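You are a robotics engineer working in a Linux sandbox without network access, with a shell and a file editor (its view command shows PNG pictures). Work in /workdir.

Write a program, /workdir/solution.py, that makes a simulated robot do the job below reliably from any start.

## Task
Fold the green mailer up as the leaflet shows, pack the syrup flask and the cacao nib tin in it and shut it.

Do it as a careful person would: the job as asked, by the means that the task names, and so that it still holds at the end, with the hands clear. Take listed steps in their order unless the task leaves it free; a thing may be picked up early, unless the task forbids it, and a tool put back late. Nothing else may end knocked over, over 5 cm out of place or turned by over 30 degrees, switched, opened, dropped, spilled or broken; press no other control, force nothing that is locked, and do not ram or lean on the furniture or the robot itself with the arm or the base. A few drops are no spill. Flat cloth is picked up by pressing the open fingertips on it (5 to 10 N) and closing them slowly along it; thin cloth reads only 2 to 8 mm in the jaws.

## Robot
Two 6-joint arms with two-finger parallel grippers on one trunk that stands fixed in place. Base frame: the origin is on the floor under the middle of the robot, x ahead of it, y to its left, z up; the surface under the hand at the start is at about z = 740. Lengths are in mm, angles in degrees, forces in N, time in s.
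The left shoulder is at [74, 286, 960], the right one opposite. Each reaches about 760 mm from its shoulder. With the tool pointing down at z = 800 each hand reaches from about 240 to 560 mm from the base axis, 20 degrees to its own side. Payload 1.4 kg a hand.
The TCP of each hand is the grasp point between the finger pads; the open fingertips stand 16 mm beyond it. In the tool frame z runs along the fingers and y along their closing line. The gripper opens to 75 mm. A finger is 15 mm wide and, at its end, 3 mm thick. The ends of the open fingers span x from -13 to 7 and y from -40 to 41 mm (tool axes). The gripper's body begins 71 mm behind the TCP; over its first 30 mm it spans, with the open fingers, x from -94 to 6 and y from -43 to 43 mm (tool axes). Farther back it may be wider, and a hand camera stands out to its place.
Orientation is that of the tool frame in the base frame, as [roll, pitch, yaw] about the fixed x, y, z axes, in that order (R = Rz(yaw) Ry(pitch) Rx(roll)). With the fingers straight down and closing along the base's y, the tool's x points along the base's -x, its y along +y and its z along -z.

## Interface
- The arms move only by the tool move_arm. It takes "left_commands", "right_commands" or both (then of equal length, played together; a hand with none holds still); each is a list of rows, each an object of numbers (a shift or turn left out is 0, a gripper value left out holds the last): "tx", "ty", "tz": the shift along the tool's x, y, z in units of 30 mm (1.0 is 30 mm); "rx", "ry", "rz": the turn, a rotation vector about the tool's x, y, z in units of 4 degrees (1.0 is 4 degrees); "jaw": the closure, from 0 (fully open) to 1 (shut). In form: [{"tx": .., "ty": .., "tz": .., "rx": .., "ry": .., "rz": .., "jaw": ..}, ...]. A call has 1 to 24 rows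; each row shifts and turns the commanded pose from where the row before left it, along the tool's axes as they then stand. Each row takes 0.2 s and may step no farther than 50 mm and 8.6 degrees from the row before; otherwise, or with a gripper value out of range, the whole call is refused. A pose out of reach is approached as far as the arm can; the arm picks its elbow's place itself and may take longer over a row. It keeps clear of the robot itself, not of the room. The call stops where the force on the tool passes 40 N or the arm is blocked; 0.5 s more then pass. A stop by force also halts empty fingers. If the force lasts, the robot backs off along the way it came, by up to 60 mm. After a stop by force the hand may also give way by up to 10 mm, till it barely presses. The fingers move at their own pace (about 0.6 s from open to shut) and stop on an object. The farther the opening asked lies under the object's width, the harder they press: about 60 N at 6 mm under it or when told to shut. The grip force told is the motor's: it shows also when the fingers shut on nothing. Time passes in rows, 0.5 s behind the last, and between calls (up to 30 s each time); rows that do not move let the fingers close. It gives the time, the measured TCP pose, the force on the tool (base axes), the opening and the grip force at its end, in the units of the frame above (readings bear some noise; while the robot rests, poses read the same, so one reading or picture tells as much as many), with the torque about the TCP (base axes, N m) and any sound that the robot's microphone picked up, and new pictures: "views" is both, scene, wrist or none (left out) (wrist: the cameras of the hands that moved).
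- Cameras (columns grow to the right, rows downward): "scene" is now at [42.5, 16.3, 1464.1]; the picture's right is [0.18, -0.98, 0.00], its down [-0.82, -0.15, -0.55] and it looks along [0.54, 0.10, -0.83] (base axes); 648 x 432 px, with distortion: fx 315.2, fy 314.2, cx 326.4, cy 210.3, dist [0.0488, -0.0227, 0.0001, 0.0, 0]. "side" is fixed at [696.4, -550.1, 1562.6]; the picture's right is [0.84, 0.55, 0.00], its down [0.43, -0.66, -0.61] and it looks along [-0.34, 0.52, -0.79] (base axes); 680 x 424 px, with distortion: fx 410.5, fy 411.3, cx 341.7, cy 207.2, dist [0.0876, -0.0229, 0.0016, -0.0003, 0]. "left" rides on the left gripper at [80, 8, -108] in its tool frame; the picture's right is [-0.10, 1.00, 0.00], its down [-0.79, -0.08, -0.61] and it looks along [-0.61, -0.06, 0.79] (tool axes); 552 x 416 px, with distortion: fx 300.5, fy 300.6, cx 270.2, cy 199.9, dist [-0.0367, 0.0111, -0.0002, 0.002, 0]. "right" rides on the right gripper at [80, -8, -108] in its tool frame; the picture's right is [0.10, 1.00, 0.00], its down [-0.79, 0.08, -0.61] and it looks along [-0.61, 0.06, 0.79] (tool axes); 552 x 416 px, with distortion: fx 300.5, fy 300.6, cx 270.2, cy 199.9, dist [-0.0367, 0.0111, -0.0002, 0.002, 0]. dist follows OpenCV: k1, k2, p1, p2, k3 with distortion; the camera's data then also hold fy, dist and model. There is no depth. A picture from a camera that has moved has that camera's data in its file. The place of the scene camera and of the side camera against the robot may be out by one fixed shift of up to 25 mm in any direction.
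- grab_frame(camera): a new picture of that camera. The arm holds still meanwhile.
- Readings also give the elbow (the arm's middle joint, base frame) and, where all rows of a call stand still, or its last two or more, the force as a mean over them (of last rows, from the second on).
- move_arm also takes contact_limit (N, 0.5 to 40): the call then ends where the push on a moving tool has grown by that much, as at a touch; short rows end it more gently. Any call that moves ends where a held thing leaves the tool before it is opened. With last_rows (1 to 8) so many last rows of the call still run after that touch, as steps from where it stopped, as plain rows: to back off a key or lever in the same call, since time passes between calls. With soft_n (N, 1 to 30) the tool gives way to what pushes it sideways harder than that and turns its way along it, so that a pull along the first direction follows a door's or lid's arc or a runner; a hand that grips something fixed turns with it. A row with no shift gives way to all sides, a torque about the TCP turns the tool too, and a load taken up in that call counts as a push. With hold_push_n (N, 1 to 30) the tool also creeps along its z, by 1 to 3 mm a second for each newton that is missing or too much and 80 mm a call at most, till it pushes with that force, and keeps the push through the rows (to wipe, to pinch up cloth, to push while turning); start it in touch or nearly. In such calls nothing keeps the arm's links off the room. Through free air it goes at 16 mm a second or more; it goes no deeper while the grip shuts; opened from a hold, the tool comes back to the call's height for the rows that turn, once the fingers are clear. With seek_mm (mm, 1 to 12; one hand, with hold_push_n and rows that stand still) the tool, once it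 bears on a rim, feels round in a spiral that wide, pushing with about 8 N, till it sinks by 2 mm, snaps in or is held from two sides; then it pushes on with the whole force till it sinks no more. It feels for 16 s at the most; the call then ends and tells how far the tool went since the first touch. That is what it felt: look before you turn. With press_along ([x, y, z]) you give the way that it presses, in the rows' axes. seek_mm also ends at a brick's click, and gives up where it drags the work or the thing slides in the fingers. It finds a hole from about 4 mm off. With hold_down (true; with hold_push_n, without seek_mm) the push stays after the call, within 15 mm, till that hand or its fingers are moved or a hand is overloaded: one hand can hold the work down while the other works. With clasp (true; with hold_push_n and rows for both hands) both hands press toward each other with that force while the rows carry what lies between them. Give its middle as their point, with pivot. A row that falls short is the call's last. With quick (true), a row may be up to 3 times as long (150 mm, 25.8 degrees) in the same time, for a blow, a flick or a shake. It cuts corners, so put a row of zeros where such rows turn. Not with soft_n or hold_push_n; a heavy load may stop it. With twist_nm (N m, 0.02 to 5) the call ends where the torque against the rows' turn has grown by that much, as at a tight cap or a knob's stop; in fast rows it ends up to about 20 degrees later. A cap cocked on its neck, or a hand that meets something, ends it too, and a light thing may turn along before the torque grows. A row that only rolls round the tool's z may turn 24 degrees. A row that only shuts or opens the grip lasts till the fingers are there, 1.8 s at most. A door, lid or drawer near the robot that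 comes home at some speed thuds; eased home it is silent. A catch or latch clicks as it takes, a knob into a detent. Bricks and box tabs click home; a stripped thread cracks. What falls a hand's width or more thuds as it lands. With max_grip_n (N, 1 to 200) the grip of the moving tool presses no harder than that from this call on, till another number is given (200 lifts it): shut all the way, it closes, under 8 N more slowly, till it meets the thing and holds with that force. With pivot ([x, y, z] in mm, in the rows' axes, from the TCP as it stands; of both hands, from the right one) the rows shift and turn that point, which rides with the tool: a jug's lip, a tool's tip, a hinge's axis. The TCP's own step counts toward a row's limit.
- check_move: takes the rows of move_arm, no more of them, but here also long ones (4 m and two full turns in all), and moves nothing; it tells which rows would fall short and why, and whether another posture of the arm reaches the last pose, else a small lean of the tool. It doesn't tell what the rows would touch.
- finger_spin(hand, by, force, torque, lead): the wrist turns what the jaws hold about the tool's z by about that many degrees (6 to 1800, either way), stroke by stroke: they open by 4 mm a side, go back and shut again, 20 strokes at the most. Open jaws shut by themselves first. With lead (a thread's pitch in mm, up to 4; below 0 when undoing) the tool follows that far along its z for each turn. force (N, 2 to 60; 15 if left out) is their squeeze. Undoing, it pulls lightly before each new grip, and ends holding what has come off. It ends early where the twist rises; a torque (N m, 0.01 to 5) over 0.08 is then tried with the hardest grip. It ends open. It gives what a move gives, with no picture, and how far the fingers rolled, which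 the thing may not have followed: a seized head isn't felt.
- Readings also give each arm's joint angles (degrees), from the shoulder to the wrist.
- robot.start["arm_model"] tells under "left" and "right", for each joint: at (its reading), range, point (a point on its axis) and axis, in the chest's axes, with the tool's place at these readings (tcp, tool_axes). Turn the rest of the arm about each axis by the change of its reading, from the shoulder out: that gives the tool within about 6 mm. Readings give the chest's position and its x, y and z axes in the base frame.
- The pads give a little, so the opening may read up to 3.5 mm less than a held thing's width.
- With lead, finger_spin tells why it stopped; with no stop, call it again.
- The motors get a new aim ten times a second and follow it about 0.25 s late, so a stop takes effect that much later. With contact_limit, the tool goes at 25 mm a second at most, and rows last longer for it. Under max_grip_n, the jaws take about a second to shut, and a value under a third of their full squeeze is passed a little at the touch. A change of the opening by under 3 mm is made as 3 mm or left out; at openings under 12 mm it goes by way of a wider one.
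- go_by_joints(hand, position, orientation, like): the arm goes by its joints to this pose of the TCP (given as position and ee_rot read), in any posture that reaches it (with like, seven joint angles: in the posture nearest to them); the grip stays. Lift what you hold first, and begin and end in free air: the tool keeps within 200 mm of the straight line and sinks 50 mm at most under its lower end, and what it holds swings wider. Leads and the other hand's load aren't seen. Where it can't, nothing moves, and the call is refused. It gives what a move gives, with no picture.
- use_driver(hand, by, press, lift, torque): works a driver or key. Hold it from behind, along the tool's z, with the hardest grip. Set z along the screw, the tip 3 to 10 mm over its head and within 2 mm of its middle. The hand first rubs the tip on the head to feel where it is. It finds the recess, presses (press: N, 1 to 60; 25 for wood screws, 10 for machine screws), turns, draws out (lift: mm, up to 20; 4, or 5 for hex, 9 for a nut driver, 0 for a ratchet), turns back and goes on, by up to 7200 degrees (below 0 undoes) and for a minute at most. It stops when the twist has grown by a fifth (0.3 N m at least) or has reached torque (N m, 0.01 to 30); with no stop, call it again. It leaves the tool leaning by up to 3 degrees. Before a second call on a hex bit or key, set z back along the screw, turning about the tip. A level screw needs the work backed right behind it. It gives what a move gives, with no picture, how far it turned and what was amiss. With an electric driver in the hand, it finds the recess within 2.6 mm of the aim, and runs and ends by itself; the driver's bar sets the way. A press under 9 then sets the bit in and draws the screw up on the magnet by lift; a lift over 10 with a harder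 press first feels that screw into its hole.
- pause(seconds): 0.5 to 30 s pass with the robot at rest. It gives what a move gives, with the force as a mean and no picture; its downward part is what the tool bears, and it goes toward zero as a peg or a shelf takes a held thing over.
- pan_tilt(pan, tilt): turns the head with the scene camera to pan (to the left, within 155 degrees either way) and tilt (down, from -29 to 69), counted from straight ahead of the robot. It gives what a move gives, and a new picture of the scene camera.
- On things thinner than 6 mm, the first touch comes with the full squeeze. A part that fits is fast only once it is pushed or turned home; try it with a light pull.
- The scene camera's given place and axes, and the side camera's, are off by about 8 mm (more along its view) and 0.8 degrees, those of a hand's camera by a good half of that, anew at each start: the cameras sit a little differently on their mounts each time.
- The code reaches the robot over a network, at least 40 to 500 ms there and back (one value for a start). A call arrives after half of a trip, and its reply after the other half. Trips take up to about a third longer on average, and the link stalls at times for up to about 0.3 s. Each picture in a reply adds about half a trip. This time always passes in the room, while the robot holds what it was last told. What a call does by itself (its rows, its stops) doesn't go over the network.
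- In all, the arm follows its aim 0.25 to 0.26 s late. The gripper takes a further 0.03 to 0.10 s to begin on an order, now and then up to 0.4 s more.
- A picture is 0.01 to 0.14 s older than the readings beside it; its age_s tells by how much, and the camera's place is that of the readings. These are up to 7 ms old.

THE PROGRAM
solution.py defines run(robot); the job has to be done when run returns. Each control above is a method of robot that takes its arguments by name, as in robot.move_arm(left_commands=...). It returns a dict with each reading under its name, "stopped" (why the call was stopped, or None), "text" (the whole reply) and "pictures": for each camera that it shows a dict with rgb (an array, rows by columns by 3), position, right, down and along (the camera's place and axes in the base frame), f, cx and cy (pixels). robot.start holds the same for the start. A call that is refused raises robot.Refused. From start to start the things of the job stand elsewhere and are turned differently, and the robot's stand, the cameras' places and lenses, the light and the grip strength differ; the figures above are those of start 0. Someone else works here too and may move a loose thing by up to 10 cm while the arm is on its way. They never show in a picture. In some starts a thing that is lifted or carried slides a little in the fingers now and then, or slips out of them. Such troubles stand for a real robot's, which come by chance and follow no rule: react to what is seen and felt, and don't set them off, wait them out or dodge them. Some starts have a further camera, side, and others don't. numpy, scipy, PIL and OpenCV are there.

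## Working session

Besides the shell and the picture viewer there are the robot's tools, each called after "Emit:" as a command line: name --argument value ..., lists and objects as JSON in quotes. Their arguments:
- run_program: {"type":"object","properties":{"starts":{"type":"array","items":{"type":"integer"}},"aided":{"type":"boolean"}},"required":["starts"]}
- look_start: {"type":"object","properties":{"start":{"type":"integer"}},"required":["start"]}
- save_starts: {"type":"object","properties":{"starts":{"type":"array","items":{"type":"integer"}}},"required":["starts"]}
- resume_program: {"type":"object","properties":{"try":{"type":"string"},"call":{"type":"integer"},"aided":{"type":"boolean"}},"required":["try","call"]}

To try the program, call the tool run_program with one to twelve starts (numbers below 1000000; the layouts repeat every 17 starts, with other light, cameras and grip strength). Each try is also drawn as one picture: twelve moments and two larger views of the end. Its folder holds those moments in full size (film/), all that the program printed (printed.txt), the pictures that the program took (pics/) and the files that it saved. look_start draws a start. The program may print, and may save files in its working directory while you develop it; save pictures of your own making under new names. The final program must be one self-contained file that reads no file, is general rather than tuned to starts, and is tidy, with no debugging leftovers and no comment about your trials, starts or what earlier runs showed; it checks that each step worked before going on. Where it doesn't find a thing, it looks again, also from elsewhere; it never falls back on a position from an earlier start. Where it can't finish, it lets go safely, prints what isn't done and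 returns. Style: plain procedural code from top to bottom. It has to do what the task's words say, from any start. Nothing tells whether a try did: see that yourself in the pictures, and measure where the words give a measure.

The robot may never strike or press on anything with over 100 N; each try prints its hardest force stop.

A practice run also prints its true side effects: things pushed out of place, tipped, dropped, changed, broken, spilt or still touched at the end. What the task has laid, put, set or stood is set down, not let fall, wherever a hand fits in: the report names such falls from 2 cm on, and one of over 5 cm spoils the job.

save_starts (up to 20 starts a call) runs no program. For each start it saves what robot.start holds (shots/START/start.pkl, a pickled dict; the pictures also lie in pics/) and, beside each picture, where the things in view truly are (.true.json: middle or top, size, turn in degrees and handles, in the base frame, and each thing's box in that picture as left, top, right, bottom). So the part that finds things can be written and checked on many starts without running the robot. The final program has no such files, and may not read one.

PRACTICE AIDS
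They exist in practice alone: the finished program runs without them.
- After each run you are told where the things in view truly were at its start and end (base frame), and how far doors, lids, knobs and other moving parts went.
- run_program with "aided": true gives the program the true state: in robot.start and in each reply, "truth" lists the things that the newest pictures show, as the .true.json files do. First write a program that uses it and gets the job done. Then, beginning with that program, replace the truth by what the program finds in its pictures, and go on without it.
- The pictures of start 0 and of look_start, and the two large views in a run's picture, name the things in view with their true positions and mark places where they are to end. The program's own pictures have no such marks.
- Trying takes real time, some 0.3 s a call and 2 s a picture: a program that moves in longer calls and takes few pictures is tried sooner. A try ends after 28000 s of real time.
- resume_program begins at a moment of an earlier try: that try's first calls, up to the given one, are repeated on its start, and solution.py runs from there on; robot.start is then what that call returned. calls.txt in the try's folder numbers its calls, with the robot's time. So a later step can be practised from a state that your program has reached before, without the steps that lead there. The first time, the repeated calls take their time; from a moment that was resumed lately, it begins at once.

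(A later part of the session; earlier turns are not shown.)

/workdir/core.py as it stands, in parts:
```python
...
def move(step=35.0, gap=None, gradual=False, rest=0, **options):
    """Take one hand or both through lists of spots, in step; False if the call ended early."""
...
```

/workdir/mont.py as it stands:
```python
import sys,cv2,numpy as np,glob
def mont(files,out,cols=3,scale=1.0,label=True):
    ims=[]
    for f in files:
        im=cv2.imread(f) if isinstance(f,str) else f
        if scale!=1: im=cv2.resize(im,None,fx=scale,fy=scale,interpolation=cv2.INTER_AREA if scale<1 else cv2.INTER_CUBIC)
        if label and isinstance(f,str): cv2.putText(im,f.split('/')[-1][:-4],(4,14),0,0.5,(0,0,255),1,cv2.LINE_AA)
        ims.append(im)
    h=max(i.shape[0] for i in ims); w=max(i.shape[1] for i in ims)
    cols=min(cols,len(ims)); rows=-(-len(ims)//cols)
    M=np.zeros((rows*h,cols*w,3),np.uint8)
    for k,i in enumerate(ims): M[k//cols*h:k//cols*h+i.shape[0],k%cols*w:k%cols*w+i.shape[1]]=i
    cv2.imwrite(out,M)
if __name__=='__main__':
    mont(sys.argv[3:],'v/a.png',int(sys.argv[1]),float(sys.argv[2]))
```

```bash
cd /workdir && cat core.py box.py dev.py e10.py
```

```text
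from collections import namedtuple

import cv2
import numpy as np
from scipy.optimize import least_squares
from scipy.spatial.transform import Rotation

HANDS = ('left', 'right')
TABLE = 740.0
CARD = 2.8
S = {}


# ---------------------------------------------------------------- geometry

def vec(*a):
    return np.array(a, float)


def norm(v):
    return float(np.linalg.norm(v))


def unit(v):
    return np.asarray(v, float) / norm(v)


def rv(v):
    return cv2.Rodrigues(np.radians(np.asarray(v, float)))[0]


def rlog(R):
    return Rotation.from_matrix(R).as_rotvec(degrees=True)


def rot(axis, angle):
    a = np.radians(np.asarray(angle, float))
    i, j = (axis + 1) % 3, (axis + 2) % 3
    R = np.zeros(a.shape + (3, 3))
    R[..., axis, axis] = 1
    R[..., i, i] = R[..., j, j] = np.cos(a)
    R[..., j, i] = np.sin(a)
    R[..., i, j] = -np.sin(a)
    return R


def frame(z, x):
    z = unit(z)
    x = unit(np.asarray(x, float) - z * (z @ x))
    return np.column_stack([x, np.cross(z, x), z])


def compose(a, b):
    return a[0] + a[1] @ b[0], a[1] @ b[1]


def invert(a):
    return -a[1].T @ a[0], a[1].T


def blend(a, b, f):
    return a[0] + (b[0] - a[0]) * f, a[1] @ rv(rlog(a[1].T @ b[1]) * f)


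# ---------------------------------------------------------------- arms

DOWN = frame([0, 0, -1], vec(-1, 0, 0))
TIP = vec(44, 0, 182.3)
LIMITS = np.array([[-148, 173], [-88, 118], [2, 175], [-88, 88], [2, 178], [-118, 118]], float)
STIFFNESS = vec(80, 80, 80, 10, 10, 10)
# place and turn of a working point of the hand, the force and moment (N, N mm) that it exerts there,
# and that point from the fingertips
Spot = namedtuple('Spot', 'p R push point')
# joint offsets, sag per N m, shift of the arm's foot, shift and turn of its camera
ARM_MEAN = vec(0, 0, 0, 0, 0, 0, 0, .05, .3, .7, .5, 0, 0, 0, 0, 0, 0, 0, 0, 0, 0)
ARM_SPREAD = vec(1, 1, 2, 3, 3, 3, .01, .15, .3, .8, .8, .01, 7, 4, 3, 5, 5, 5, .4, .4, .4)


def side(hand):
    return 1 if hand == 'left' else -1


def other(hand):
    return 'right' if hand == 'left' else 'left'


def spot(pose, push=(0, 0, 0), point=(0, 0, 0), twist=(0, 0, 0)):
    return Spot(vec(*pose[0]), pose[1], vec(*push, *twist), vec(*point))


def chain(hand, q):
    """Fingertip poses, joint places and joint axes for rows of joint angles."""
    s = side(hand)
    q = np.atleast_2d(q)
    links = [[60, 300 * s, 960], [20, 0, 0], [0, 0, 264], [-60, 0, 245], [0, 0, -74], [0, 0, 0]]
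    signs = vec(-s, 1, 1, 1, s, s)
    angles = (q - [0, 0, 0, 180, 90, 0]) * signs
    p, R, places, axes = np.zeros((len(q), 3)), np.tile(np.eye(3), (len(q), 1, 1)), [], []
    for k, axis in enumerate((2, 1, 1, 1, 0, 2)):
        p = p + R @ vec(*links[k])
        R = R @ rot(axis, angles[:, k])
        places.append(p)
        axes.append(R[:, :, axis] * signs[k])
    R = R @ DOWN
    return p + R @ TIP, R, np.stack(places, 1), np.stack(axes, 1)


def ik(hand, pose):
    """Joint angles for a fingertip pose, and their margin to the limits."""
    s = side(hand)
    w = pose[0] - pose[1] @ TIP - [60, s * 300, 960]
    heading = np.degrees(np.arctan2(w[1], w[0]))
    M = rot(2, -heading) @ pose[1] @ DOWN.T
    pitch = np.arctan2(M[0, 2], M[2, 2])
    swing = np.degrees(np.arcsin(np.clip(-M[1, 2], -1, 1)))
    roll = np.degrees(np.arctan2(M[1, 0], M[1, 1]))
    r, z = np.hypot(w[0], w[1]) - 20 + 74 * np.sin(pitch), w[2] + 74 * np.cos(pitch)
    fore, d = np.hypot(60, 245), np.hypot(r, z)
    bend = np.arccos(np.clip((d * d - 264 ** 2 - fore ** 2) / (528 * fore), -1, 1))
    upper = np.degrees(np.arctan2(r, z) - np.arctan2(fore * np.sin(bend), 264 + fore * np.cos(bend)))
    elbow = np.degrees(bend + np.arctan2(60, 245))
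    q = vec(-s * heading, upper, elbow, np.degrees(pitch) + 180 - upper - elbow, 90 + s * swing, s * roll)
    return q, min((q - LIMITS[:, 0]).min(), (LIMITS[:, 1] - q).min(), (264 + fore - d) / 2)


def true_poses(hand, q, x):
    """Where the fingertips really are at the joint readings q, given the arm's errors x."""
    _, R, O, A = chain(hand, q)
    load = np.zeros((len(O), 6))
    masses = [(1.2, (O[:, 1] + O[:, 2]) / 2, 2), (1.0, (O[:, 2] + O[:, 3]) / 2, 3),
              (.45, .3 * O[:, 3] + .7 * O[:, 4], 4), (1.1, O[:, 4] + R @ vec(5, 0, 55), 6)]
    for mass, place, k in masses:
        load[:, :k] += (np.cross(place[:, None] - O, [0, 0, -.00981 * mass]) * A).sum(-1)[:, :k]
    p, R, _, _ = chain(hand, q + x[:6] + x[6:12] * load)
    return p + x[12:15], R


def corrected(hand, pose, bend=0):
    """The true pose at a pose as read; bend is a further turn of the joints."""
    q = ik(hand, pose)[0]
    p0, R0, _, _ = chain(hand, q)
    p, R = true_poses(hand, q + bend, S['arm'][hand])
    return pose[0] + p[0] - p0[0], R[0] @ R0[0].T @ pose[1]


def commanded(hand, goal):
    """What to command so that the soft arm gets to a spot and pushes there as the spot says."""
    pose = goal.p - goal.R @ goal.point, goal.R
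    guess = pose[0], rv(rlog(pose[1]))
    for _ in range(4):
        p, R = corrected(hand, guess)
        guess = guess[0] + pose[0] - p, guess[1] @ rv(rlog(R.T @ pose[1]))
    q = ik(hand, guess)[0]
    p0, R0, O, A = chain(hand, q)
    torque = ((np.cross(goal.p - O[0], goal.push[:3]) + goal.push[3:]) * A[0]).sum(1) / 1000
    p, R, _, _ = chain(hand, q + torque * (np.degrees(1 / STIFFNESS) + S['arm'][hand][6:12]))
    return guess[0] + p[0] - p0[0], R[0] @ R0[0].T @ guess[1]


def reading(hand, reply=None):
    reply = reply or S['reply']
    R = Rotation.from_euler('xyz', reply[hand + '_ee_rot'], degrees=True).as_matrix()
    return vec(*reply[hand + '_position']) + 16 * R[:, 2], R


def tip(hand):
    """The true pose of the fingertips, with what the load bends beyond the motors."""
    pose = reading(hand)
    torque = STIFFNESS * np.radians(ik(hand, pose)[0] - ik(hand, S['command'][hand])[0])
    return corrected(hand, pose, torque * S['arm'][hand][6:12])


def here(hand):
    """The spot where the hand's working point is."""
    p, R = tip(hand)
    point = S['aim'][hand].point
    return Spot(p + R @ point, R, np.zeros(6), point)


def force(hand):
    return vec(*S['reply'][hand + '_ft_force'])


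def rest_at_reading(hand):
    S['command'][hand] = reading(hand)
    S['aim'][hand] = here(hand)


def begin(robot):
    S.update(robot=robot, reply=robot.start, arm={h: ARM_MEAN.copy() for h in HANDS}, command={})
    S['aim'] = {h: Spot(None, None, None, np.zeros(3)) for h in HANDS}
    for h in HANDS:
        rest_at_reading(h)


def between(a, b, f):
    return Spot(*blend(a, b, f), a.push + (b.push - a.push) * f, a.point + (b.point - a.point) * f)


def rows_for(hand, spots):
    rows, (p, R) = [], S['command'][hand]
    for goal in spots:
        q, Q = commanded(hand, goal)
        step = np.r_[R.T @ (q - 16 * Q[:, 2] - p + 16 * R[:, 2]) / 30, rlog(R.T @ Q) / 4]
        rows.append(dict(zip(('tx', 'ty', 'tz', 'rx', 'ry', 'rz'), step.tolist())))
        p, R = q, Q
    return rows, (p, R)


def move(step=35.0, gap=None, gradual=False, rest=0, **options):
    """Take one hand or both through lists of spots, in step; False if the call ended early."""
    paths = {h: options.pop(h) for h in HANDS if h in options}
    paths = {h: [S['aim'][h]] + (path if isinstance(path, list) else [path]) for h, path in paths.items()}
    legs = max(len(path) for path in paths.values())
    spots = {h: [] for h in paths}
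    for k in range(1, legs):
        ends = {h: (path + path[-1:] * legs)[k - 1:k + 1] for h, path in paths.items()}
        n = 1
        for h, (a, b) in ends.items():
            c, d = commanded(h, a), commanded(h, b)
            n = max(n, norm(b.p - a.p) / step, norm(d[0] - c[0]) / max(step, 15), norm(rlog(c[1].T @ d[1])) / 7)
        for h, (a, b) in ends.items():
            spots[h] += [between(a, b, f) for f in np.linspace(0, 1, int(np.ceil(n)) + 1)[1:]]
    spots = {h: path + path[-1:] * rest for h, path in spots.items()}
    count = max(len(path) for path in spots.values())
    began = {h: S['reply'][h + '_opening'] for h in spots}
    for first in range(0, count, 24):
        arguments = {k: v for k, v in options.items() if k != 'views' or first + 24 >= count}
        for h, path in spots.items():
            rows, S['command'][h] = rows_for(h, path[first:first + 24])
            opening = gap.get(h) if isinstance(gap, dict) else gap
            if opening is not None:
                for k, row in enumerate(rows, first + 1):
                    share = min(1, k / (count - rest)) if gradual else 1
                    row['jaw'] = float(np.clip(1 - (began[h] + (opening - began[h]) * share) / 75, 0, 1))
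            arguments[h + '_commands'], S['aim'][h] = rows, path[first:first + 24][-1]
        S['reply'] = reply = S['robot'].move_arm(**arguments)
        if reply['stopped'] or 'as far as the arm can' in reply['text']:
            for h in paths:
                rest_at_reading(h)
            return False
    return True


# ---------------------------------------------------------------- cameras

def camera_pose(picture):
    u, _, v = np.linalg.svd(np.column_stack([picture['right'], picture['down'], picture['along']]))
    return vec(*picture['position']), u @ v


def project(picture, pose, points):
    Y = (np.asarray(points, float) - pose[0]) @ pose[1]
    z = np.maximum(Y[..., 2], 5)
    x, y = Y[..., 0] / z, Y[..., 1] / z
    k1, k2, p1, p2, k3 = picture.get('dist', np.zeros(5))
    r = np.minimum(x * x + y * y, 2.5)
    g = 1 + r * (k1 + r * (k2 + r * k3))
    return np.stack([picture['f'] * (x * g + 2 * p1 * x * y + p2 * (r + 2 * x * x)) + picture['cx'],
                     picture.get('fy', picture['f']) * (y * g + p1 * (r + 2 * y * y) + 2 * p2 * x * y)
                     + picture['cy']], -1)


def sample(image, uv):
    return cv2.remap(image, np.float32(uv[..., 0]), np.float32(uv[..., 1]), cv2.INTER_LINEAR)


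def mount(hand, x):
    p, R = S['mount'][hand]
    return p + x[15:18], rv(x[18:21]) @ R


HALF = np.array([(0, -114.6), (7, -117.5), (10, -124.6), (93, -124.6), (93, -122.5), (120, -121), (143, -108),
                 (143, -62), (140, -58.8), (93, -58.8), (93, -57.2), (163.5, -57.2), (163.5, -53.2), (235.7, -50.8),
                 (235.7, 50.8), (163.5, 53.2), (163.5, 57.2), (93, 57.2), (93, 58.8), (140, 58.8), (143, 62),
                 (143, 108), (120, 121), (93, 122.5), (83, 127), (100, 131.7), (112.5, 138.3), (125, 148.7),
                 (135, 161), (142.5, 174), (142.5, 207.5), (83, 229), (83, 236), (77.7, 236), (77.7, 279),
                 (75.5, 288), (69, 295), (60, 297.3), (0, 297.3)], float)
OUTLINE = np.vstack([HALF, HALF[-2:0:-1] * [-1, 1]])


def rim(polygon, step=4.0):
    """Points along an anticlockwise polygon, and their outward normals."""
    points, normals = [], []
    for a, b in zip(polygon, np.roll(polygon, -1, 0)):
        n = int(norm(b - a) / step)
        for k in range(n):
            points.append([*(a + (b - a) * (k + .5) / n), 0])
            normals.append(unit([b[1] - a[1], a[0] - b[0], 0]))
    return np.array(points), np.array(normals)


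def fit_flat(picture, pose, search=10):
    """The camera's pose against the flat blank, from the blank's outline, with its information matrix."""
    p, R = pose
    image = cv2.GaussianBlur(picture['rgb'].astype(np.float32), (0, 0), .7)
    red = image[..., 0].copy()
    green = np.float32((image[..., 1] > 1.15 * red) & (image[..., 1] > 40))
    bright = np.float32((red > 100) & (image[..., 1] < 1.1 * red))
    edge, N = rim(OUTLINE)
    soft = cv2.GaussianBlur(green - bright, (0, 0), 3)
    turns = [R @ rv([a, b, 0]) for a in range(-search, search + 1) for b in range(-search, search + 1)]
    scores = [sample(soft, project(picture, (p, Q), np.stack([edge - 4 * N, edge + 4 * N]))) for Q in turns]
    R = turns[np.argmax([np.maximum(v[0], 0) @ np.maximum(-v[1], 0) for v in scores])]
    for reach in (14, 9, 5, 3, 3):
        P = edge + np.outer(((p - edge) * N).sum(1) < 0, [0, 0, CARD])
        uv = project(picture, (p, R), P)
        n = (project(picture, (p, R), P + np.cross([0, 0, 1], N)) - uv)[:, ::-1] * [1, -1]
        n *= (np.sign(((project(picture, (p, R), P + N) - uv) * n).sum(1)) / (np.hypot(*n.T) + 1e-9))[:, None]
        s = np.arange(-reach - 4, reach + 4.1, .5)
        lines = uv[:, None] + s[None, :, None] * n[:, None]
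        values = sample(red, lines)
        slope = values[:, 9:-7] - values[:, 7:-9]
        good = slope * (sample(green, lines)[:, :-16] > .9) * (sample(bright, lines)[:, 16:] > .9)
        i = np.arange(len(P))
        k = np.clip(np.argmax(good * np.exp(-(s[8:-8] / reach) ** 2 / 2), 1), 1, good.shape[1] - 2)
        ok = (good[i, k] > 12) & ((P - p) @ R[:, 2] > 30)
        if ok.sum() < 40:
            return None
        bend = np.minimum(slope[i, k - 1] - 2 * slope[i, k] + slope[i, k + 1], -1e-3)
        offset = s[8:-8][k] + .5 * np.clip(.5 * (slope[i, k - 1] - slope[i, k + 1]) / bend, -1, 1)
        found = uv + offset[:, None] * n

        def misses(x):
            d = project(picture, (p + x[:3], rv(x[3:]) @ R), P[ok]) - found[ok]
            return np.r_[(d * n[ok]).sum(1), x[:3] / 20, x[3:] / 5]

        fit = least_squares(misses, np.zeros(6), loss='cauchy', f_scale=reach / 4)
        p, R = p + fit.x[:3], rv(fit.x[3:]) @ R
    if np.median(abs(fit.fun)) > .7:
        return None
    spread = 2 * np.linalg.inv(fit.jac.T @ fit.jac) + np.diag([.5] * 3 + [.1] * 3) ** 2
    return dict(pose=(p, R), count=int(ok.sum()), weight=np.linalg.cholesky(np.linalg.inv(spread)).T)


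def fingertips(hand, reply):
    """Pairs of (point in the fingertip frame, its pixel) for the finger ends in a wrist picture."""
    picture, gap = reply['pictures'][hand], reply[hand + '_opening']
    pairs = []
    for y in ((-gap / 2 - 1, gap / 2 + 1) if gap > 20 else (0,)):
        point = vec(5.5, y, 0)
        u, v = np.int32(project(picture, S['mount'][hand], point)) - [45, 35]
        patch = cv2.GaussianBlur(picture['rgb'][v:v + 80, u:u + 90, 1].astype(np.float32), (0, 0), .6)
        patch = cv2.resize(patch, None, fx=4, fy=4, interpolation=cv2.INTER_CUBIC)
        dark = np.percentile(patch[-40:], 12)
        level = (dark + np.percentile(patch[:60], 40)) / 2
        for _ in range(2):
            count, labels, stats, _ = cv2.connectedComponentsWithStats(np.uint8(patch < level))
            rooted = [k for k in range(1, count) if stats[k, 1] + stats[k, 3] == len(patch) and stats[k, 1] > 24]
            if not rooted:
                break
            k = max(rooted, key=lambda j: stats[j, 4])
            top = stats[k, 1]
            columns = np.nonzero(labels[top:top + 10] == k)[1]
            above = patch[top - 20:top - 8, int(columns.mean())].mean()
            level = (patch[top + 10:top + 24, int(columns.mean())].mean() + above) / 2
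        else:
            if np.ptp(columns) < 56 and above > 1.4 * dark:
                pairs.append((point, vec(u + (columns.mean() + .5) / 4 - .5, v + top / 4 - .5)))
    return pairs


def box_frame(x):
    return vec(x[0], x[1], TABLE), rot(2, x[2])


def calibrate(views, tips, lenses, guess, spread):
    """Fit both arms' errors and the blank's place to wrist views of the blank and of the fingertips."""
    def unpack(y):
        arms = {h: ARM_MEAN + ARM_SPREAD * y[3 + 21 * k:24 + 21 * k] for k, h in enumerate(HANDS)}
        return guess + spread * y[:3], arms

    def misses(y):
        place, arms = unpack(y)
        out = []
        for h in HANDS:
            m = mount(h, arms[h])
            out += [(project(lenses[h], m, point) - pixel) / .7 for point, pixel in tips[h]]
            if views[h]:
                for view, *pose in zip(views[h], *true_poses(h, np.array([v['q'] for v in views[h]]), arms[h])):
                    p, R = compose(invert(box_frame(place)), compose(pose, m))
                    turn = np.degrees(cv2.Rodrigues(R @ view['pose'][1].T)[0][:, 0])
                    out.append(view['weight'] @ np.r_[p - view['pose'][0], turn])
        r = np.concatenate(out)
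        return np.r_[y, r / (1 + r * r / 4) ** .25]

    fit = least_squares(misses, np.zeros(45))
    S['place'], S['arm'] = unpack(fit.x)
    return float(np.sqrt(np.mean(fit.fun[45:] ** 2)))


# ---------------------------------------------------------------- the mailer

# each panel's parent, a point of its crease and the way it extends from there, in the flat blank
CREASES = {'fw': ('base', (0, -56.5), (0, -1)), 'bw': ('base', (0, 56.5), (0, 1)),
           'l': ('bw', (0, 125.6), (0, 1)), 'tf': ('l', (0, 235.3), (0, 1))}
for letter, sign in (('r', 1), ('l', -1)):
    for name, parent, x in (('ow', 'base', 93.2), ('wt', letter + 'ow', 162.3), ('iw', letter + 'wt', 169),
                            ('fe', 'fw', 90), ('be', 'bw', 90), ('lw', 'l', 82)):
        CREASES[letter + name] = parent, (sign * x, 0), (sign, 0)


def panel(name, folds):
    """The pose that takes the flat blank to where this panel is, given the angles of the creases."""
    if name == 'base':
        return np.zeros(3), np.eye(3)
    parent, point, way = CREASES[name]
    point, R = vec(*point, CARD / 2), rv(np.cross([*way, 0], [0, 0, 1]) * folds.get(name, 0))
    return compose(panel(parent, folds), (point - R @ point, R))


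def on(name, folds, point):
    p, R = panel(name, folds)
    return p + R @ vec(*point)


def ori(hand, yaw=0, out=0, back=0):
    """Fingers down in the mailer's axes: yaw 0 has the camera to the front, 90 to the hand's own side;
    the hand leans out to that side and back toward the robot."""
    s = side(hand)
    return rv([back, -s * out, 0]) @ rot(2, 90 - s * yaw) @ DOWN


def at(p, R, push=(0, 0, 0), point=(0, 0, 0), twist=(0, 0, 0)):
    """A spot given in the mailer's axes."""
    axes = S['box'][1]
    return spot(compose(S['box'], (vec(*p), R)), axes @ vec(*push), point, axes @ vec(*twist))


def local(pose):
    return compose(invert(S['box']), pose)

import pickle,time
T0=time.time()
np.set_printoptions(precision=1, suppress=True, linewidth=200)
LOG=[]
def log(*a):
    LOG.append(' '.join(str(x) for x in a)); open('out.txt','w').write('\n'.join(LOG)+'\n')
def show(tag,*hands):
    r=S['reply']
    extra=[l for l in r['text'].split('\n') if not l.startswith(('t:','left_','right_','chest','head','left joints','right joints'))]
    log(tag,'t',r['t'],*[f"| {h[0]} {local(here(h))[0]} lag {local(S['aim'][h])[0]-local(here(h))[0]} F {S['box'][1].T@force(h)} o {r[h+'_opening']:.0f}" for h in hands],'|',angles(),*[e[-110:] for e in extra])
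def angles():
    T=S['reply'].get('truth',[]); o=[]
    for t in T:
        if 'now' in t and abs(t['now'])>1.5: o.append(''.join(w[0] for w in t['name'].split()[2:])+'=%.0f'%t['now'])
    for t in T:
        if t['name']=='green mailer': o.append('box(%d,%d,%d,%d,t%d)'%(*t['centre'],t['yaw'],t['tilt']))
    return ' '.join(sorted(o))
def ang(n):
    for t in S['reply'].get('truth',[]):
        if 'now' in t and ''.join(w[0] for w in t['name'].split()[2:])==n: return t['now']
def snap(*cams):
    for c in cams:
        r=S['robot'].grab_frame(camera=c); S['reply']={**S['reply'],**{k:r[k] for k in ('truth','pictures') if k in r}}
def plain(x):
    if isinstance(x,np.ndarray): return np.round(x,6).tolist()
    if isinstance(x,dict): return {k:plain(v) for k,v in x.items()}
    if isinstance(x,(list,tuple)): return [plain(v) for v in x]
    if isinstance(x,np.generic): return x.item()
    return x
def mark(name):
    open(name+'.state','w').write(repr(plain({k:S[k] for k in S if k not in ('robot','reply')}))); log('MARK',name,'t',S['reply']['t'],'calls',len(REC))
REC=[]
class Spy:
    def __init__(s,r): s.r=r; s.start=r.start
    def __getattr__(s,n):
        f=getattr(s.r,n)
        def g(**k):
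            o=f(**k)
            REC.append((n,{a:b for a,b in k.items() if 'commands' not in a},dict(S['command']),{a:b for a,b in o.items() if a!='pictures'}))
            pickle.dump(REC,open('rec.pkl','wb'))
            return o
        return g
def unplain(v):
    if isinstance(v,dict): return {k:unplain(x) for k,x in v.items()}
    if not isinstance(v,list) or not v: return v
    try: a=np.array(v,float)
    except ValueError: return tuple(unplain(x) for x in v)
    return Rotation.from_matrix(a).as_matrix() if a.shape==(3,3) and abs(np.linalg.det(a)-1)<.01 else a
def restore(robot,st):
    begin(Spy(robot)); S.update(unplain(st))
    if 'box' not in S: S['box']=box_frame(S['place'])
    S.setdefault('folds',{})
    for h in HANDS:
        a=S['aim'][h]; S['aim'][h]=Spot(a[0],a[1],np.r_[a[2],0,0,0][:6],a[3]) if 'aim' in st else spot(corrected(h,S['command'][h]))
def truth_place(r):
    d={t['name']:t for t in r['truth']}; P=lambda n:np.array(d['green mailer '+n]['centre'][:2])
    v=sum(P('right '+n)-P('left '+n) for n in('inner wall','wall top','outer wall','front ear','back ear') if 'green mailer right '+n in d and 'green mailer left '+n in d)
    return vec(*d['green mailer']['centre'][:2],np.degrees(np.arctan2(v[1],v[0])))
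def park(h): return spot((vec(280,330*side(h),940),DOWN))
class Stop(Exception): pass
def go(tag=None,**k):
    hands=[h for h in HANDS if h in k]; ok=move(**k)
    if tag or not ok: show(tag or 'FAIL',*hands)
    if not ok: raise Stop
def run(robot):
    try: main(robot)
    except Stop: log('stopped')
def A(*n): return [ang(k) for k in n]
def dry(): return globals().get('DRY')
def true_place(guess):
    if dry(): S['place']=np.array(guess,float)
    else: snap('scene'); S['place']=truth_place(S['reply'])
    S['box']=box_frame(S['place'])

def true_box(guess):
    if dry(): S['place']=np.array(guess,float)
    else:
        snap('scene'); t=[t for t in S['reply']['truth'] if t['name']=='green mailer']
        if t: S['place']=vec(*t[0]['centre'][:2],t[0]['yaw'])
    S['box']=box_frame(S['place'])
def tilted(edge,y,yaw,angle):
    R=rot(2,yaw)@rot(0,-angle); return vec(*edge)-R@vec(0,y,0),R
def pad(h,lean,roll=0,yaw=0):
    s=side(h); return rot(2,s*yaw)@rot(1,-s*lean)@rot(0,roll)@ori(h)
def finger(R,way,gap,x=0,up=0):
    """the tip of the finger that lies toward way"""
    return x,np.sign(R[:,1]@vec(*way))*gap/2,-up
def ears():
    for t in (-1,1):
        def P(h,z,gap,F=0,dx=0,Fy=0):
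            R=ori(h,-90,35); return at((-side(h)*(112+dx),t*22,z),R,(0,Fy,-F),finger(R,(0,-t,0),gap))
        both=lambda f:{h:f(h) for h in HANDS}
        go(gap=75,**both(lambda h:[P(h,75,75,0,75),P(h,15,75,0,12)]))
        go('on',step=8,**both(lambda h:P(h,5,75,6)))
        go('ear',step=3,gap=14,gradual=True,**both(lambda h:P(h,5,14,6,0,-t*1.5))); snap('side')
        go('off',step=15,gap=75,gradual=True,**both(lambda h:P(h,5,75,5)))
        go(**both(lambda h:[P(h,15,75,0,12),P(h,75,75,0,75)]))
def door(a):
    b=other(a); s=-side(a); w='r' if s>0 else 'l'; n=(w+'ow',w+'wt',w+'iw'); gap=40
    def P(R,x,z,N=0,T=0,gap=40): return at((s*x,5,z),R,(-s*N,0,T),finger(R,(s,0,-.5),gap,5))
    Rb=ori(b,0,5,25); H=lambda z,F=0,N=0: at((-s*40,-25-z*.4,z),Rb,(s*N,0,-F))
    R1=pad(a,12,5,10); R2=pad(a,30,5,10); R3=pad(a,55,5,10)
    go(gap={a:gap,b:30},**{a:[P(R1,245,130),P(R1,245,60)],b:[H(110),H(60)]})
    go('down',step=20,**{a:[P(R1,243,14),P(R1,243,0,0,-2.5)],b:[H(8),H(5,18)]}); z0=local(here(a))[0][2]
    go('lift',step=4,**{a:[P(R1,236,z0,2,-2.5),P(R1,236,z0,3.5,-2.5),P(R1,236,z0,3,0),P(R1,235,z0+16,3,1)]})
    go('off',step=12,**{a:[P(R1,235,z0+16),P(R1,250,z0+18),P(R2,246,z0+10),P(R2,244,z0+1,0,-2.5)]})
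    go('scoop',step=6,**{a:[P(R2,236,z0+1,3.5,-2.5),P(R3,235,z0+2,3.5,-2),P(R3,215,z0+2,2.5,-1)]})
    def D(angle,r,lean,F):
        c,n_=np.cos(np.radians(angle)),np.sin(np.radians(angle))
        return P(pad(a,lean),93.2+r*c+1.4*n_,1.4+r*n_-1.4*c,F*n_,F*c,75)
    go('raise',step=12,gap=75,gradual=True,**{a:D(20,85,60,1)})
    S['folds'].update({n[0]:60,w+'fe':70,w+'be':70})
    go('raise',step=12,**{a:[D(35,72,60,2),D(60,64,50,4)]}); snap('side')
    S['folds'].update({n[0]:122,w+'fe':135,w+'be':135})
    go('over',step=12,**{a:[D(90,62,35,6),D(122,62,28,8)],b:[H(5,18,2),H(5,18,4)]}); snap('side','scene')
    S['folds'].update({n[0]:45,w+'fe':62,w+'be':62})
    go('back',step=20,**{a:[D(90,64,35,3),D(60,68,50,1),D(38,72,55,0),D(38,170,55,0)],b:[H(5,18)]*4})
    go(**{a:park(a),b:[H(8),H(110)]}); snap('side','scene'); log(angles())
def main(robot):
    restore(robot,ST); S['folds']=dict(fw=55,bw=55); true_box((368,8,-90))
    ears(); true_box((368,8,-90)); log(angles()); mark('ears')
    door('right'); mark('door')
```

```bash
cd /workdir && cat model.py dry.py mk.sh last.sh
```

```text
"""offline geometry: convex pieces of hands, arms, box; distances; rendering"""
import numpy as np, cv2, itertools
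from scipy.spatial import ConvexHull
from core import *
def cuboid(x,y,z): return np.array(list(itertools.product(x,y,z)),float)
def cyl(a,b,r,n=10):
    a,b=np.array(a,float),np.array(b,float); d=unit(b-a); F=frame(d,vec(1,.3,.2) if abs(d[0])<.8 else vec(0,1,.2))
    c=[r*(np.cos(t)*F[:,0]+np.sin(t)*F[:,1]) for t in np.arange(n)*2*np.pi/n]
    return np.vstack([a+c,b+c])
SECT=[(0,-5,3),(20,-23,5.5),(35,-37,10),(55,-62,19),(70,-90,27),(84,-92,27)]
def hand_parts(h,gap):
    P={}
    for s in (1,-1):
        for k in range(len(SECT)-1):
            P['f%+d.%d'%(s,k)]=np.vstack([cuboid((x,6),(s*gap/2,s*(gap/2+t)),(-d,)) for d,x,t in SECT[k:k+2]])
    P['body']=cuboid((-94,6),(-48,48),(-84,-117))
    P['motor']=cyl((-44,0,-117),(-44,0,-182),31)
    y=8*side(h)
    P['cam']=cuboid((-14,14),(-14,14),(-14,14))@rot(1,-38).T+[86,y,-134]
    P['rod']=cyl((-20,y*.3,-150),(80,y,-140),6,6)
    return P
def arm_parts(h,pose,gap):
    out={k:v@pose[1].T+pose[0] for k,v in hand_parts(h,gap).items()}
    q=ik(h,pose)[0]; p,R,O,A=chain(h,q); O=O[0]; A=A[0]
    out['j5']=cyl(O[4]-A[4]*side(h)*32,O[4]+A[4]*side(h)*88,31); out['l45b']=cyl(O[3],O[4]+A[4]*side(h)*60,30)
    out['j4']=cyl(O[3]-A[3]*38,O[3]+A[3]*38,33)
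    out['l45']=cyl(O[3],O[4],30)
    d=unit(O[3]-O[2]); n=np.cross(A[2],d)
    e=O[2]+ (O[3]-O[2]) - 245*unit(rv(A[2]*13.76)@d)
    out['fore']=cyl(e+40*unit(O[3]-e),O[3],32)
    out['elbow']=cyl(O[2]-A[2]*50,O[2]+A[2]*50,45)
    out['upper']=cyl(O[1],O[2],38)
    return out
PLATE=cuboid((-200,160),(-420,420),(853,893))
def gjk(A,B):
    """distance between convex hulls of point sets (0 if they overlap)"""
    from scipy.optimize import nnls
    v=A.mean(0)-B.mean(0); W=[]
    for it in range(40):
        w=A[np.argmin(A@v)]-B[np.argmax(B@v)]
        if W and v@v-v@w<1e-3*np.sqrt(v@v)+1e-9: break
        W.append(w); M=np.array(W).T
        lam=nnls(np.vstack([M,np.full(len(W),1e4)]),np.r_[0,0,0,1e4])[0]; lam/=lam.sum()
        v=M@lam; W=[x for x,l in zip(W,lam) if l>1e-9]
        if v@v<1e-3: return 0.
    return norm(v)
def depth(A,B):
    D=(A[:,None]-B[None]).reshape(-1,3)
    try: return float(ConvexHull(D).equations[:,3].max())
    except Exception: return 0.
def clearance(P,Q,cap=60):
    """(signed distance, names) of the nearest pair"""
    cs=lambda D:[(k,v,v.mean(0),np.linalg.norm(v-v.mean(0),axis=1).max()) for k,v in D.items()]
    pairs=sorted([(norm(c-d)-r-s,k,l,v,w) for k,v,c,r in cs(P) for l,w,d,s in cs(Q)],key=lambda t:t[0])
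    best=(cap,'','')
    for lb,k,l,v,w in pairs:
        if lb>max(best[0],0): break
        g=gjk(v,w)
        if g==0: g=depth(v,w)
        if g<best[0]: best=(round(g,1),k,l)
    return best
# panels: parent, hinge point, outward direction, polygon (flat coordinates)
PAN={'base':(None,None,None,[(-93.2,-56.5),(93.2,-56.5),(93.2,56.5),(-93.2,56.5)]),
 'fw':('base',(0,-56.5),(0,-1),[(-90,-124.6),(90,-124.6),(90,-56.5),(-90,-56.5)]),
 'bw':('base',(0,56.5),(0,1),[(-90,56.5),(90,56.5),(90,125.6),(-90,125.6)]),
 'l':('bw',(0,125.6),(0,1),[(-83,125.6),(83,125.6),(83,235.3),(-83,235.3)]),
 'tf':('l',(0,235.3),(0,1),[(-77.7,235.3),(77.7,235.3),(77.7,279),(75.5,288),(69,295),(60,297.3),(-60,297.3),(-69,295),(-75.5,288),(-77.7,279)])}
for n,s in (('r',1),('l',-1)):
    m=lambda L:[(s*x,y) for x,y in L]
    PAN[n+'ow']=('base',(s*93.2,0),(s,0),m([(93.2,-57.2),(162.3,-57.2),(162.3,57.2),(93.2,57.2)]))
    PAN[n+'wt']=(n+'ow',(s*162.3,0),(s,0),m([(162.3,-53.2),(169,-53.2),(169,53.2),(162.3,53.2)]))
    PAN[n+'iw']=(n+'wt',(s*169,0),(s,0),m([(169,-53.2),(235.7,-50.8),(235.7,50.8),(169,53.2)]))
    PAN[n+'fe']=('fw',(s*90,0),(s,0),m([(90,-122.5),(120,-121),(143,-108),(143,-62),(140,-58.8),(90,-58.8)]))
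    PAN[n+'be']=('bw',(s*90,0),(s,0),m([(90,122.5),(120,121),(143,108),(143,62),(140,58.8),(90,58.8)]))
    PAN[n+'lw']=('l',(s*82,0),(s,0),m([(82,127),(100,131.7),(112.5,138.3),(125,148.7),(135,161),(142.5,174),(142.5,207.5),(82,229)]))
def panel_poses(A):
    T={}
    for k,(par,c,u,poly) in PAN.items():
        if par is None: T[k]=(np.zeros(3),np.eye(3)); continue
        c=vec(*c,1.4); R=rv(np.cross(vec(*u,0),[0,0,1])*A.get(k,0)); T[k]=compose(T[par],(c-R@c,R))
    return T
def box_parts(A,B=(np.zeros(3),np.eye(3))):
    out={}
    for k,T in panel_poses(A).items():
        T=compose(B,T); out[k]=np.array([(x,y,z) for x,y in PAN[k][3] for z in (0,2.8)])@T[1].T+T[0]
    return out
def render(groups,eye,look,size=(520,420),f=900,base=None,proj=None):
    """groups: list of (dict of point sets, colour); z-buffered"""
    eye=np.array(eye,float); z=unit(np.array(look,float)-eye); x=unit(np.cross(z,[0,1e-3,1])); R=np.column_stack([x,np.cross(z,x),z])
    img=np.full((size[1],size[0],3),235,np.uint8); zb=np.zeros(size[::-1])
    for D,col in groups:
        for P in D.values():
            H=ConvexHull(P); Y=(P-eye)@R
            if Y[:,2].min()<20: continue
            uv=Y[:,:2]/Y[:,2:]*f+np.array(size)/2
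            for s,e in zip(H.simplices,H.equations):
                if e[:3]@eye+e[3]<=0: continue
                a,b=np.clip(uv[s].min(0).astype(int),0,size),np.clip(uv[s].max(0).astype(int)+2,0,size)
                if (b<=a).any(): continue
                m=np.zeros((b-a)[::-1],np.uint8); cv2.fillConvexPoly(m,np.int32((uv[s]-a)*16),1,8,4)
                v,u=np.nonzero(m); u=u+a[0]; v=v+a[1]
                d=np.c_[(u-size[0]/2)/f,(v-size[1]/2)/f,np.ones(len(u))]@(R.T@e[:3])/-(e[:3]@eye+e[3]); d=np.clip(d,1/Y[s,2].max(),1/Y[s,2].min())
                ok=d>zb[v,u]; zb[v[ok],u[ok]]=d[ok]
                img[v[ok],u[ok]]=np.array(col)*(.55+.45*(e[:3]@unit([-.4,.3,.85])))
    return img
def wire(img,pic,cam,D,col,k=1):
    for P in D.values():
        if ((P-cam[0])@cam[1][:,2]).min()<20: continue
        uv=project(pic,cam,P); cv2.polylines(img,[cv2.convexHull(np.int32((uv+.5)*k))],True,col,1,cv2.LINE_AA)
"""python3 dry.py [frames]: run solution.py against a kinematic stand-in and report clearances"""
import sys,os,numpy as np,cv2,pickle
import model
from model import *
from mont import mont
G={'__name__':'dry'}; src=open('solution.py').read(); os.makedirs('drydir',exist_ok=True); st0=pickle.load(open('shots/1/start.pkl','rb')); os.chdir('drydir')
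exec(compile(src,'solution.py','exec'),G); SS=G['S']; G['DRY']=True
want=[int(a) for a in sys.argv[1].split(',')] if len(sys.argv)>1 and sys.argv[1] else []
pend={}; gaps={h:0 for h in HANDS}; now={}; cmd={}; frames=[]; N=[0]; last=[None]
rf=G['rows_for']
def rows_for(h,spots): pend[h]=spots; return rf(h,spots)
G['rows_for']=rows_for; G['show']=lambda tag,*h: print('    ^',tag); G['log']=lambda *a: print('   ',*a); G['ang']=lambda n: SS.get('folds',{}).get(n,0); G['snap']=lambda *a:None
class Fake:
    start=st0; t=0
    def reply(s):
        r=dict(st0,stopped=None,text='',t=round(s.t,1))
        for h in now:
            p,R=G['commanded'](h,now[h]._replace(push=np.zeros(6))); r[h+'_position']=list(p-16*R[:,2]); r[h+'_ee_rot']=list(Rotation.from_matrix(R).as_euler('xyz',degrees=True)); r[h+'_opening']=gaps[h]; r[h+'_ft_force']=list(-now[h].push[:3])
        return r
    def pause(s,**k): s.t+=k['seconds']; return s.reply()
    def __getattr__(s,n): return lambda **k: s.reply()
    def move_arm(s,**k):
        hs=[h for h in HANDS if h+'_commands' in k]; n=len(k[hs[0]+'_commands']); s.t+=.2*n+.8; N[0]+=1
        for h in HANDS: now.setdefault(h,SS['aim'][h])
        for h in hs:
            for r in k[h+'_commands']:
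                assert np.hypot(np.hypot(r['tx'],r['ty']),r['tz'])*30<=50 and np.hypot(np.hypot(r['rx'],r['ry']),r['rz'])*4<=8.6,r
                if 'jaw' in r: gaps[h]=75*(1-r['jaw'])
        w={}; B=SS['box']; A1=SS.get('folds',{})
        state=repr((B,A1)); still=state==last[0]; last[0]=state
        def note(key,v):
            if key not in w or v[0]<w[key][0]: w[key]=v
        for i in sorted(set(range(n-1,-1,-1 if n<8 else -2))):
            for h in hs: now[h]=pend[h][i]
            act={h:arm_parts(h,(now[h].p-now[h].R@now[h].point,now[h].R),gaps[h]) for h in HANDS}
            cp={h:G['commanded'](h,now[h]) for h in HANDS}; com={h:arm_parts(h,cp[h],gaps[h]) for h in HANDS}
            box=box_parts(A1,B)
            note('hands',clearance(act['left'],act['right'],40)+(i,)); note('cmd',clearance(com['left'],com['right'],30)+(i,))
            for h in hs:
                q,m=ik(h,cp[h]); note('ik',(round(m),h[0],np.int32(q),i))
                note('plate',clearance({k:v for k,v in com[h].items() if k not in('upper',)},{'':PLATE},40)+(h[0],i))
                big={k:v for k,v in act[h].items() if not k.endswith('.0')}
                note('table',min((round(v[:,2].min()-740,1),k,h[0],i) for k,v in big.items()))
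            for h in HANDS:
                big={k:v for k,v in act[h].items() if not k.endswith('.0')}
                if i==n-1 or still: note('box'+h[0],clearance(big,box,15)+(i,))
        lim=dict(hands=40,cmd=30,ik=12,plate=40,table=8,boxl=15,boxr=15)
        print(N[0],'t%.0f'%s.t,''.join(h[0] for h in hs),n,*['| %s %s'%(k,' '.join(str(x) for x in v)) for k,v in w.items() if v[0]<lim[k]])
        if N[0] in want:
            g=[(act['left'],(200,140,90)),(act['right'],(90,140,220)),(box,(90,190,90)),({'':PLATE},(120,120,120))]; L=B[0]+[0,0,70]; zoom=float(os.environ.get('Z',750))
            for e in ((-700,0,330),(-80,-750,200),(-60,0,900)):
                im=render(g[:3] if e[0]<-500 else g,L+e,L,(440,360),zoom); cv2.putText(im,str(N[0]),(4,16),0,.6,(0,0,0)); frames.append(im)
        return s.reply()
G['run'](Fake()); os.chdir('..')
if frames: mont(frames,'v/a.png',3)
#!/bin/bash
# mk.sh exp.py [statefile]
( cat core.py; [ -f box.py ] && cat box.py; cat dev.py; [ -n "$2" ] && echo "ST=$(cat $2)"; cat $1 ) > solution.py
python3 -m py_compile solution.py
#!/bin/bash
d=$(ls -d runs/*/ | tail -1); echo $d; cut -c1-${1:-220} ${d}out.txt
```

```bash
cd /workdir && cat e7.py e8.py e9.py; ls runs/030_start1 runs/030_start1/film
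```

```text
def pad(h,lean,roll=0,yaw=0):
    s=side(h); return rot(2,s*yaw)@rot(1,-s*lean)@rot(0,roll)@ori(h)
def tilted(edge,y,yaw,angle):
    R=rot(2,yaw)@rot(0,-angle); return vec(*edge)-R@vec(0,y,0),R
def main(robot):
    restore(robot,ST); snap('scene'); a='right'; b=other(a); s=-side(a); w='r' if s>0 else 'l'; n=(w+'ow',w+'wt',w+'iw')
    gap=40
    def P(R,x,z,N=0,T=0,up=0): return at((s*x,-5,z),R,(-s*N,0,T),(5,-np.sign(R[2,1])*gap/2,-up))
    Rb=ori(b,90,25); H=lambda z,F=0: at((0,0,z),Rb,(0,0,-F))
    R1=pad(a,12,5,10); R2=pad(a,30,5,10); R3=pad(a,55,5,10)
    go(gap={a:gap,b:66},**{a:P(R1,245,60),b:H(60)})
    go('down',step=20,**{a:[P(R1,243,14),P(R1,243,0,0,-2.5)],b:[H(8),H(5,14)]}); z0=local(here(a))[0][2]; mark('held')
    go('lift',step=4,**{a:[P(R1,236,z0,2,-2.5),P(R1,236,z0,3.5,-2.5),P(R1,236,z0,3,0),P(R1,235,z0+14,3,1)]}); log('    ',A(*n))
    go('off',step=12,**{a:[P(R1,235,z0+14),P(R1,250,z0+16),P(R2,246,z0+10),P(R2,244,z0+1,0,-2.5)]}); log('    ',A(*n))
    go('scoop',step=5,**{a:[P(R2,236,z0+1,3.5,-2.5),P(R3,235,z0+2,3.5,-2),P(R3,215,z0+2,2.5,-1)]}); log('    ',A(*n))
    mark('under')
    G=(vec(s*206,10,CARD/2),rot(2,-s*30)@ori(a,0,90))
    def held(box,psi): return compose(compose(box,panel(n[2],dict.fromkeys(n,psi/3))),G)
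    S['folds']=dict.fromkeys(n,9); g=held(S['box'],27)
    low=(0,-np.sign(g[1][2,1])*gap/2,0)
    go('raise',step=10,**{a:spot(g,point=low)}); log('    ',A(*n))
    go('pinch',step=7,gap=0,rest=2,**{a:spot(g)}); log('    ',A(*n))
    G=compose(invert(compose(S['box'],panel(n[2],S['folds']))),tip(a)); log('G',G[0])
    B0=S['box']; yaw0=S['place'][2]; e0=B0[0]+B0[1]@[0,297.3,0]; e1=vec(545,-s*40,TABLE); yaw1=-90-s*20
    B1=tilted(e1,297.3,yaw1,48); RB=rot(0,90)@ori(b,90,10)
    K=lambda d:spot(compose(B1,(vec(-s*35,-56.5+d,CARD/2),RB)))
    go('leave',gap=75,**{b:[H(8),H(150),K(-100)]}); mark('pinched')
    path=[spot(held(tilted(e0+(e1-e0)*f,297.3,yaw0+(yaw1-yaw0)*f,rho),psi)) for rho,f,psi in ((8,0,22),(16,0,18),(24,.2,15),(32,.5,15),(40,.8,15),(48,1,15))]
    S['box']=B1; S['folds']=dict.fromkeys(n,5)
    go('roll',step=25,**{a:path}); snap('scene','side',b); log('    want',B1[0],angles()); mark('rolled')
    go('reach',step=20,**{b:K(12)}); go('shut',gap=0,rest=4,**{b:K(12)})
    g=S['aim'][a]; go('open',gap=40,rest=2,**{a:g})
    S['folds']={}
    go('away',**{a:[g._replace(p=g.p-70*g.R[:,2]),park(a)._replace(p=vec(280,-s*380,940))]}); snap('scene','side',b); mark('handed')
    GB=(vec(-s*35,-56.5+12,CARD/2),RB)
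    def hang(x,h,beta,F=0,M=0,yaw=-90,y=0):
        S['box']=tilted((x,y,TABLE+h),56.5,yaw,beta); S['folds']=dict(bw=beta-np.degrees(np.arcsin(h/241)))
        p,R=compose(S['box'],GB); c=vec(x,y,TABLE+h)+S['box'][1]@[-s*35,0,0]
        return spot((c,R),(0,0,-F),R.T@(c-p),M*S['box'][1][:,0])
    go('lower',step=25,**{b:[hang(370,150,55,1,-200,-90-s*12,s*8),hang(345,90,65,2,-400,-90-s*4),hang(332,30,80,3,-400)]}); log('    ',A('bw','l','tf','fw'))
    go('press',step=15,**{b:[hang(330,0,90,9,-400)]}); log('    ',A('bw','l','tf','fw'))
    go('over',step=15,**{b:[hang(330,0,108,9,-400)]}); log('    ',A('bw','l','tf','fw')); snap('side')
    go('back',step=15,**{b:[hang(330,0,88,5),hang(330,0,88,0)]}); log('    ',A('bw','l','tf','fw'))
    go('open',gap=50,rest=3,**{b:S['aim'][b]}); snap('scene','side',b); log('    ',angles()); mark('tipped')
def pad(h,lean,roll=0,yaw=0):
    s=side(h); return rot(2,s*yaw)@rot(1,-s*lean)@rot(0,roll)@ori(h)
def tilted(edge,y,yaw,angle):
    R=rot(2,yaw)@rot(0,-angle); return vec(*edge)-R@vec(0,y,0),R
def main(robot):
    restore(robot,ST); snap('scene'); a='right'; b=other(a); s=-side(a); w='r' if s>0 else 'l'; n=(w+'ow',w+'wt',w+'iw')
    G=compose(invert(compose(S['box'],panel(n[2],S['folds']))),tip(a))
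    def held(box,f): return compose(compose(box,panel(n[2],dict(zip(n,(9-4*f,9-9*f,9-9*f))))),G)
    B0=S['box']; yaw0=S['place'][2]; e0=B0[0]+B0[1]@[0,297.3,0]; e1=vec(545,0,TABLE); yaw1=-90-s*10
    B1=tilted(e1,297.3,yaw1,48); RB=rot(0,90)@ori(b,90,10)
    K=lambda d:spot(compose(B1,(vec(-s*35,-56.5+d,CARD/2),RB)))
    go(**{b:K(-100)})
    path=[spot(held(tilted(e0+(e1-e0)*f,297.3,yaw0+(yaw1-yaw0)*f,rho),psi)) for rho,f,psi in ((8,0,.3),(16,0,.6),(24,.2,.9),(32,.5,1),(40,.8,1),(48,1,1))]
    S['box']=B1; S['folds']={n[0]:5}
    go('roll',step=25,**{a:path}); snap('scene','side',b); log('    want',B1[0],angles()); mark('rolled')
    go('reach',step=20,**{b:K(12)}); go('shut',gap=0,rest=4,**{b:K(12)})
    if S['reply'][b+'_opening']<1 and not dry(): return
    g=S['aim'][a]; go('open',gap=40,rest=2,**{a:g})
    S['folds']={}
    go('away',**{a:[g._replace(p=g.p-70*g.R[:,2]),park(a)._replace(p=vec(280,-s*380,940))]}); snap('scene','side',b); mark('handed')
    GB=(vec(-s*35,-56.5+12,CARD/2),RB)
    def hang(x,h,beta,F=0,M=0,yaw=-90,y=0):
        S['box']=tilted((x,y,TABLE+h),56.5,yaw,beta); S['folds']=dict(bw=beta-np.degrees(np.arcsin(h/241)))
        p,R=compose(S['box'],GB); c=vec(x,y,TABLE+h)+S['box'][1]@[-s*35,0,0]
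        return spot((c,R),(0,0,-F),R.T@(c-p),M*S['box'][1][:,0])
    go('lower',step=25,**{b:[hang(370,150,55,1,-200,-90-s*6,s*8),hang(345,90,65,2,-400,-90-s*2),hang(332,30,80,3,-400)]}); log('    ',A('bw','l','tf','fw'))
    go('press',step=15,**{b:[hang(330,0,90,9,-400)]}); log('    ',A('bw','l','tf','fw'))
    go('over',step=15,**{b:[hang(330,0,108,9,-400)]}); log('    ',A('bw','l','tf','fw')); snap('side')
    go('back',step=15,**{b:[hang(330,0,88,5),hang(330,0,88,0)]}); log('    ',A('bw','l','tf','fw'))
    go('open',gap=50,rest=3,**{b:S['aim'][b]}); snap('scene','side',b); log('    ',angles()); mark('tipped')
def tilted(edge,y,yaw,angle):
    R=rot(2,yaw)@rot(0,-angle); return vec(*edge)-R@vec(0,y,0),R
def main(robot):
    restore(robot,ST); snap('scene'); a='right'; b=other(a); s=-side(a)
    RB=rot(0,90)@ori(b,90,10); GB=(vec(-s*35,-56.5+1,CARD/2),RB); Y=-90+s*48
    def hang(x,h,beta,F=0,M=0,yaw=Y,y=0,G=GB):
        S['box']=tilted((x,y,TABLE+h),56.5,yaw,beta); S['folds']=dict(bw=beta-np.degrees(np.arcsin(h/241)))
        p,R=compose(S['box'],G); c=vec(x,y,TABLE+h)+S['box'][1]@[-s*35,0,0]
        return spot((c,R),(0,0,-F),R.T@(c-p),M*S['box'][1][:,0])
    go('lower',step=25,**{b:[hang(370,150,55,1,-100,-90-s*6,s*8),hang(375,100,62,1,-150,-90+s*20,0),hang(380,55,70,2,-200)]})
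    go('press',step=15,**{b:[hang(380,20,80,3,-300),hang(380,0,90,9,-380)]})
    go('over',step=15,**{b:[hang(380,0,136,12,-570)]})
    go('back',step=15,**{b:[hang(380,0,90,7,-240),hang(380,0,56,1)]})
    G2=(vec(-s*35,-56.5-32,CARD/2),rot(0,90)@ori(b,90,25)); g=hang(380,0,56)
    go('open',gap=10,rest=1,**{b:g}); g=spot(compose(S['box'],G2)); go('out',step=15,**{b:g}); go('shut',gap=0,rest=3,**{b:g})
    def front(c,yaw,tilt,phi,F=0,M=0):
        S['box']=tilted(c,-56.5,yaw,tilt); S['folds']=dict(bw=55,fw=phi-tilt)
        p,R=compose(compose(S['box'],panel('fw',S['folds'])),G2); c=c+S['box'][1]@[-s*35,0,1.4]
        return spot((c,R),(0,0,-F),R.T@(c-p),M*S['box'][1][:,0])
    C=lambda t:compose(tilted((380,0,TABLE),56.5,Y,t),(vec(0,-56.5,0),np.eye(3)))[0]
    c0=vec(370,0,TABLE)
    go('down',step=20,**{b:[front(C(35),Y,35,62,1,-110),front((C(12)+c0)/2+[0,0,12],Y,12,72,2,-250),front(c0,Y,0,85,6,-360)]})
    go('over',step=15,**{b:[front(c0,Y,0,136,9,-570)]}); snap('side')
    c1=vec(375-56.5,0,TABLE)
    go('turn',step=20,**{b:[front(c0,Y,0,90,4,-240),front(c0,Y,0,80,2,-170),front(c1,-90,0,80,2,-170)]})
    g=S['aim'][b]._replace(push=np.zeros(6)); go('open',gap=75,rest=2,**{b:g})
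    go('away',**{b:[g._replace(p=g.p+[0,0,70]),park(b)]}); snap('scene','side'); log(angles()); mark('walls')
runs/030_start1:
calls.txt
film
film.png
out.txt
pics
printed.txt
rec.pkl
solution.py
walls.state

runs/030_start1/film:
00_82s.png
01_82s.png
02_82s.png
03_88s.png
04_95s.png
05_101s.png
06_101s.png
07_106s.png
08_116s.png
09_116s.png
10_116s.png
11_117s.png
```

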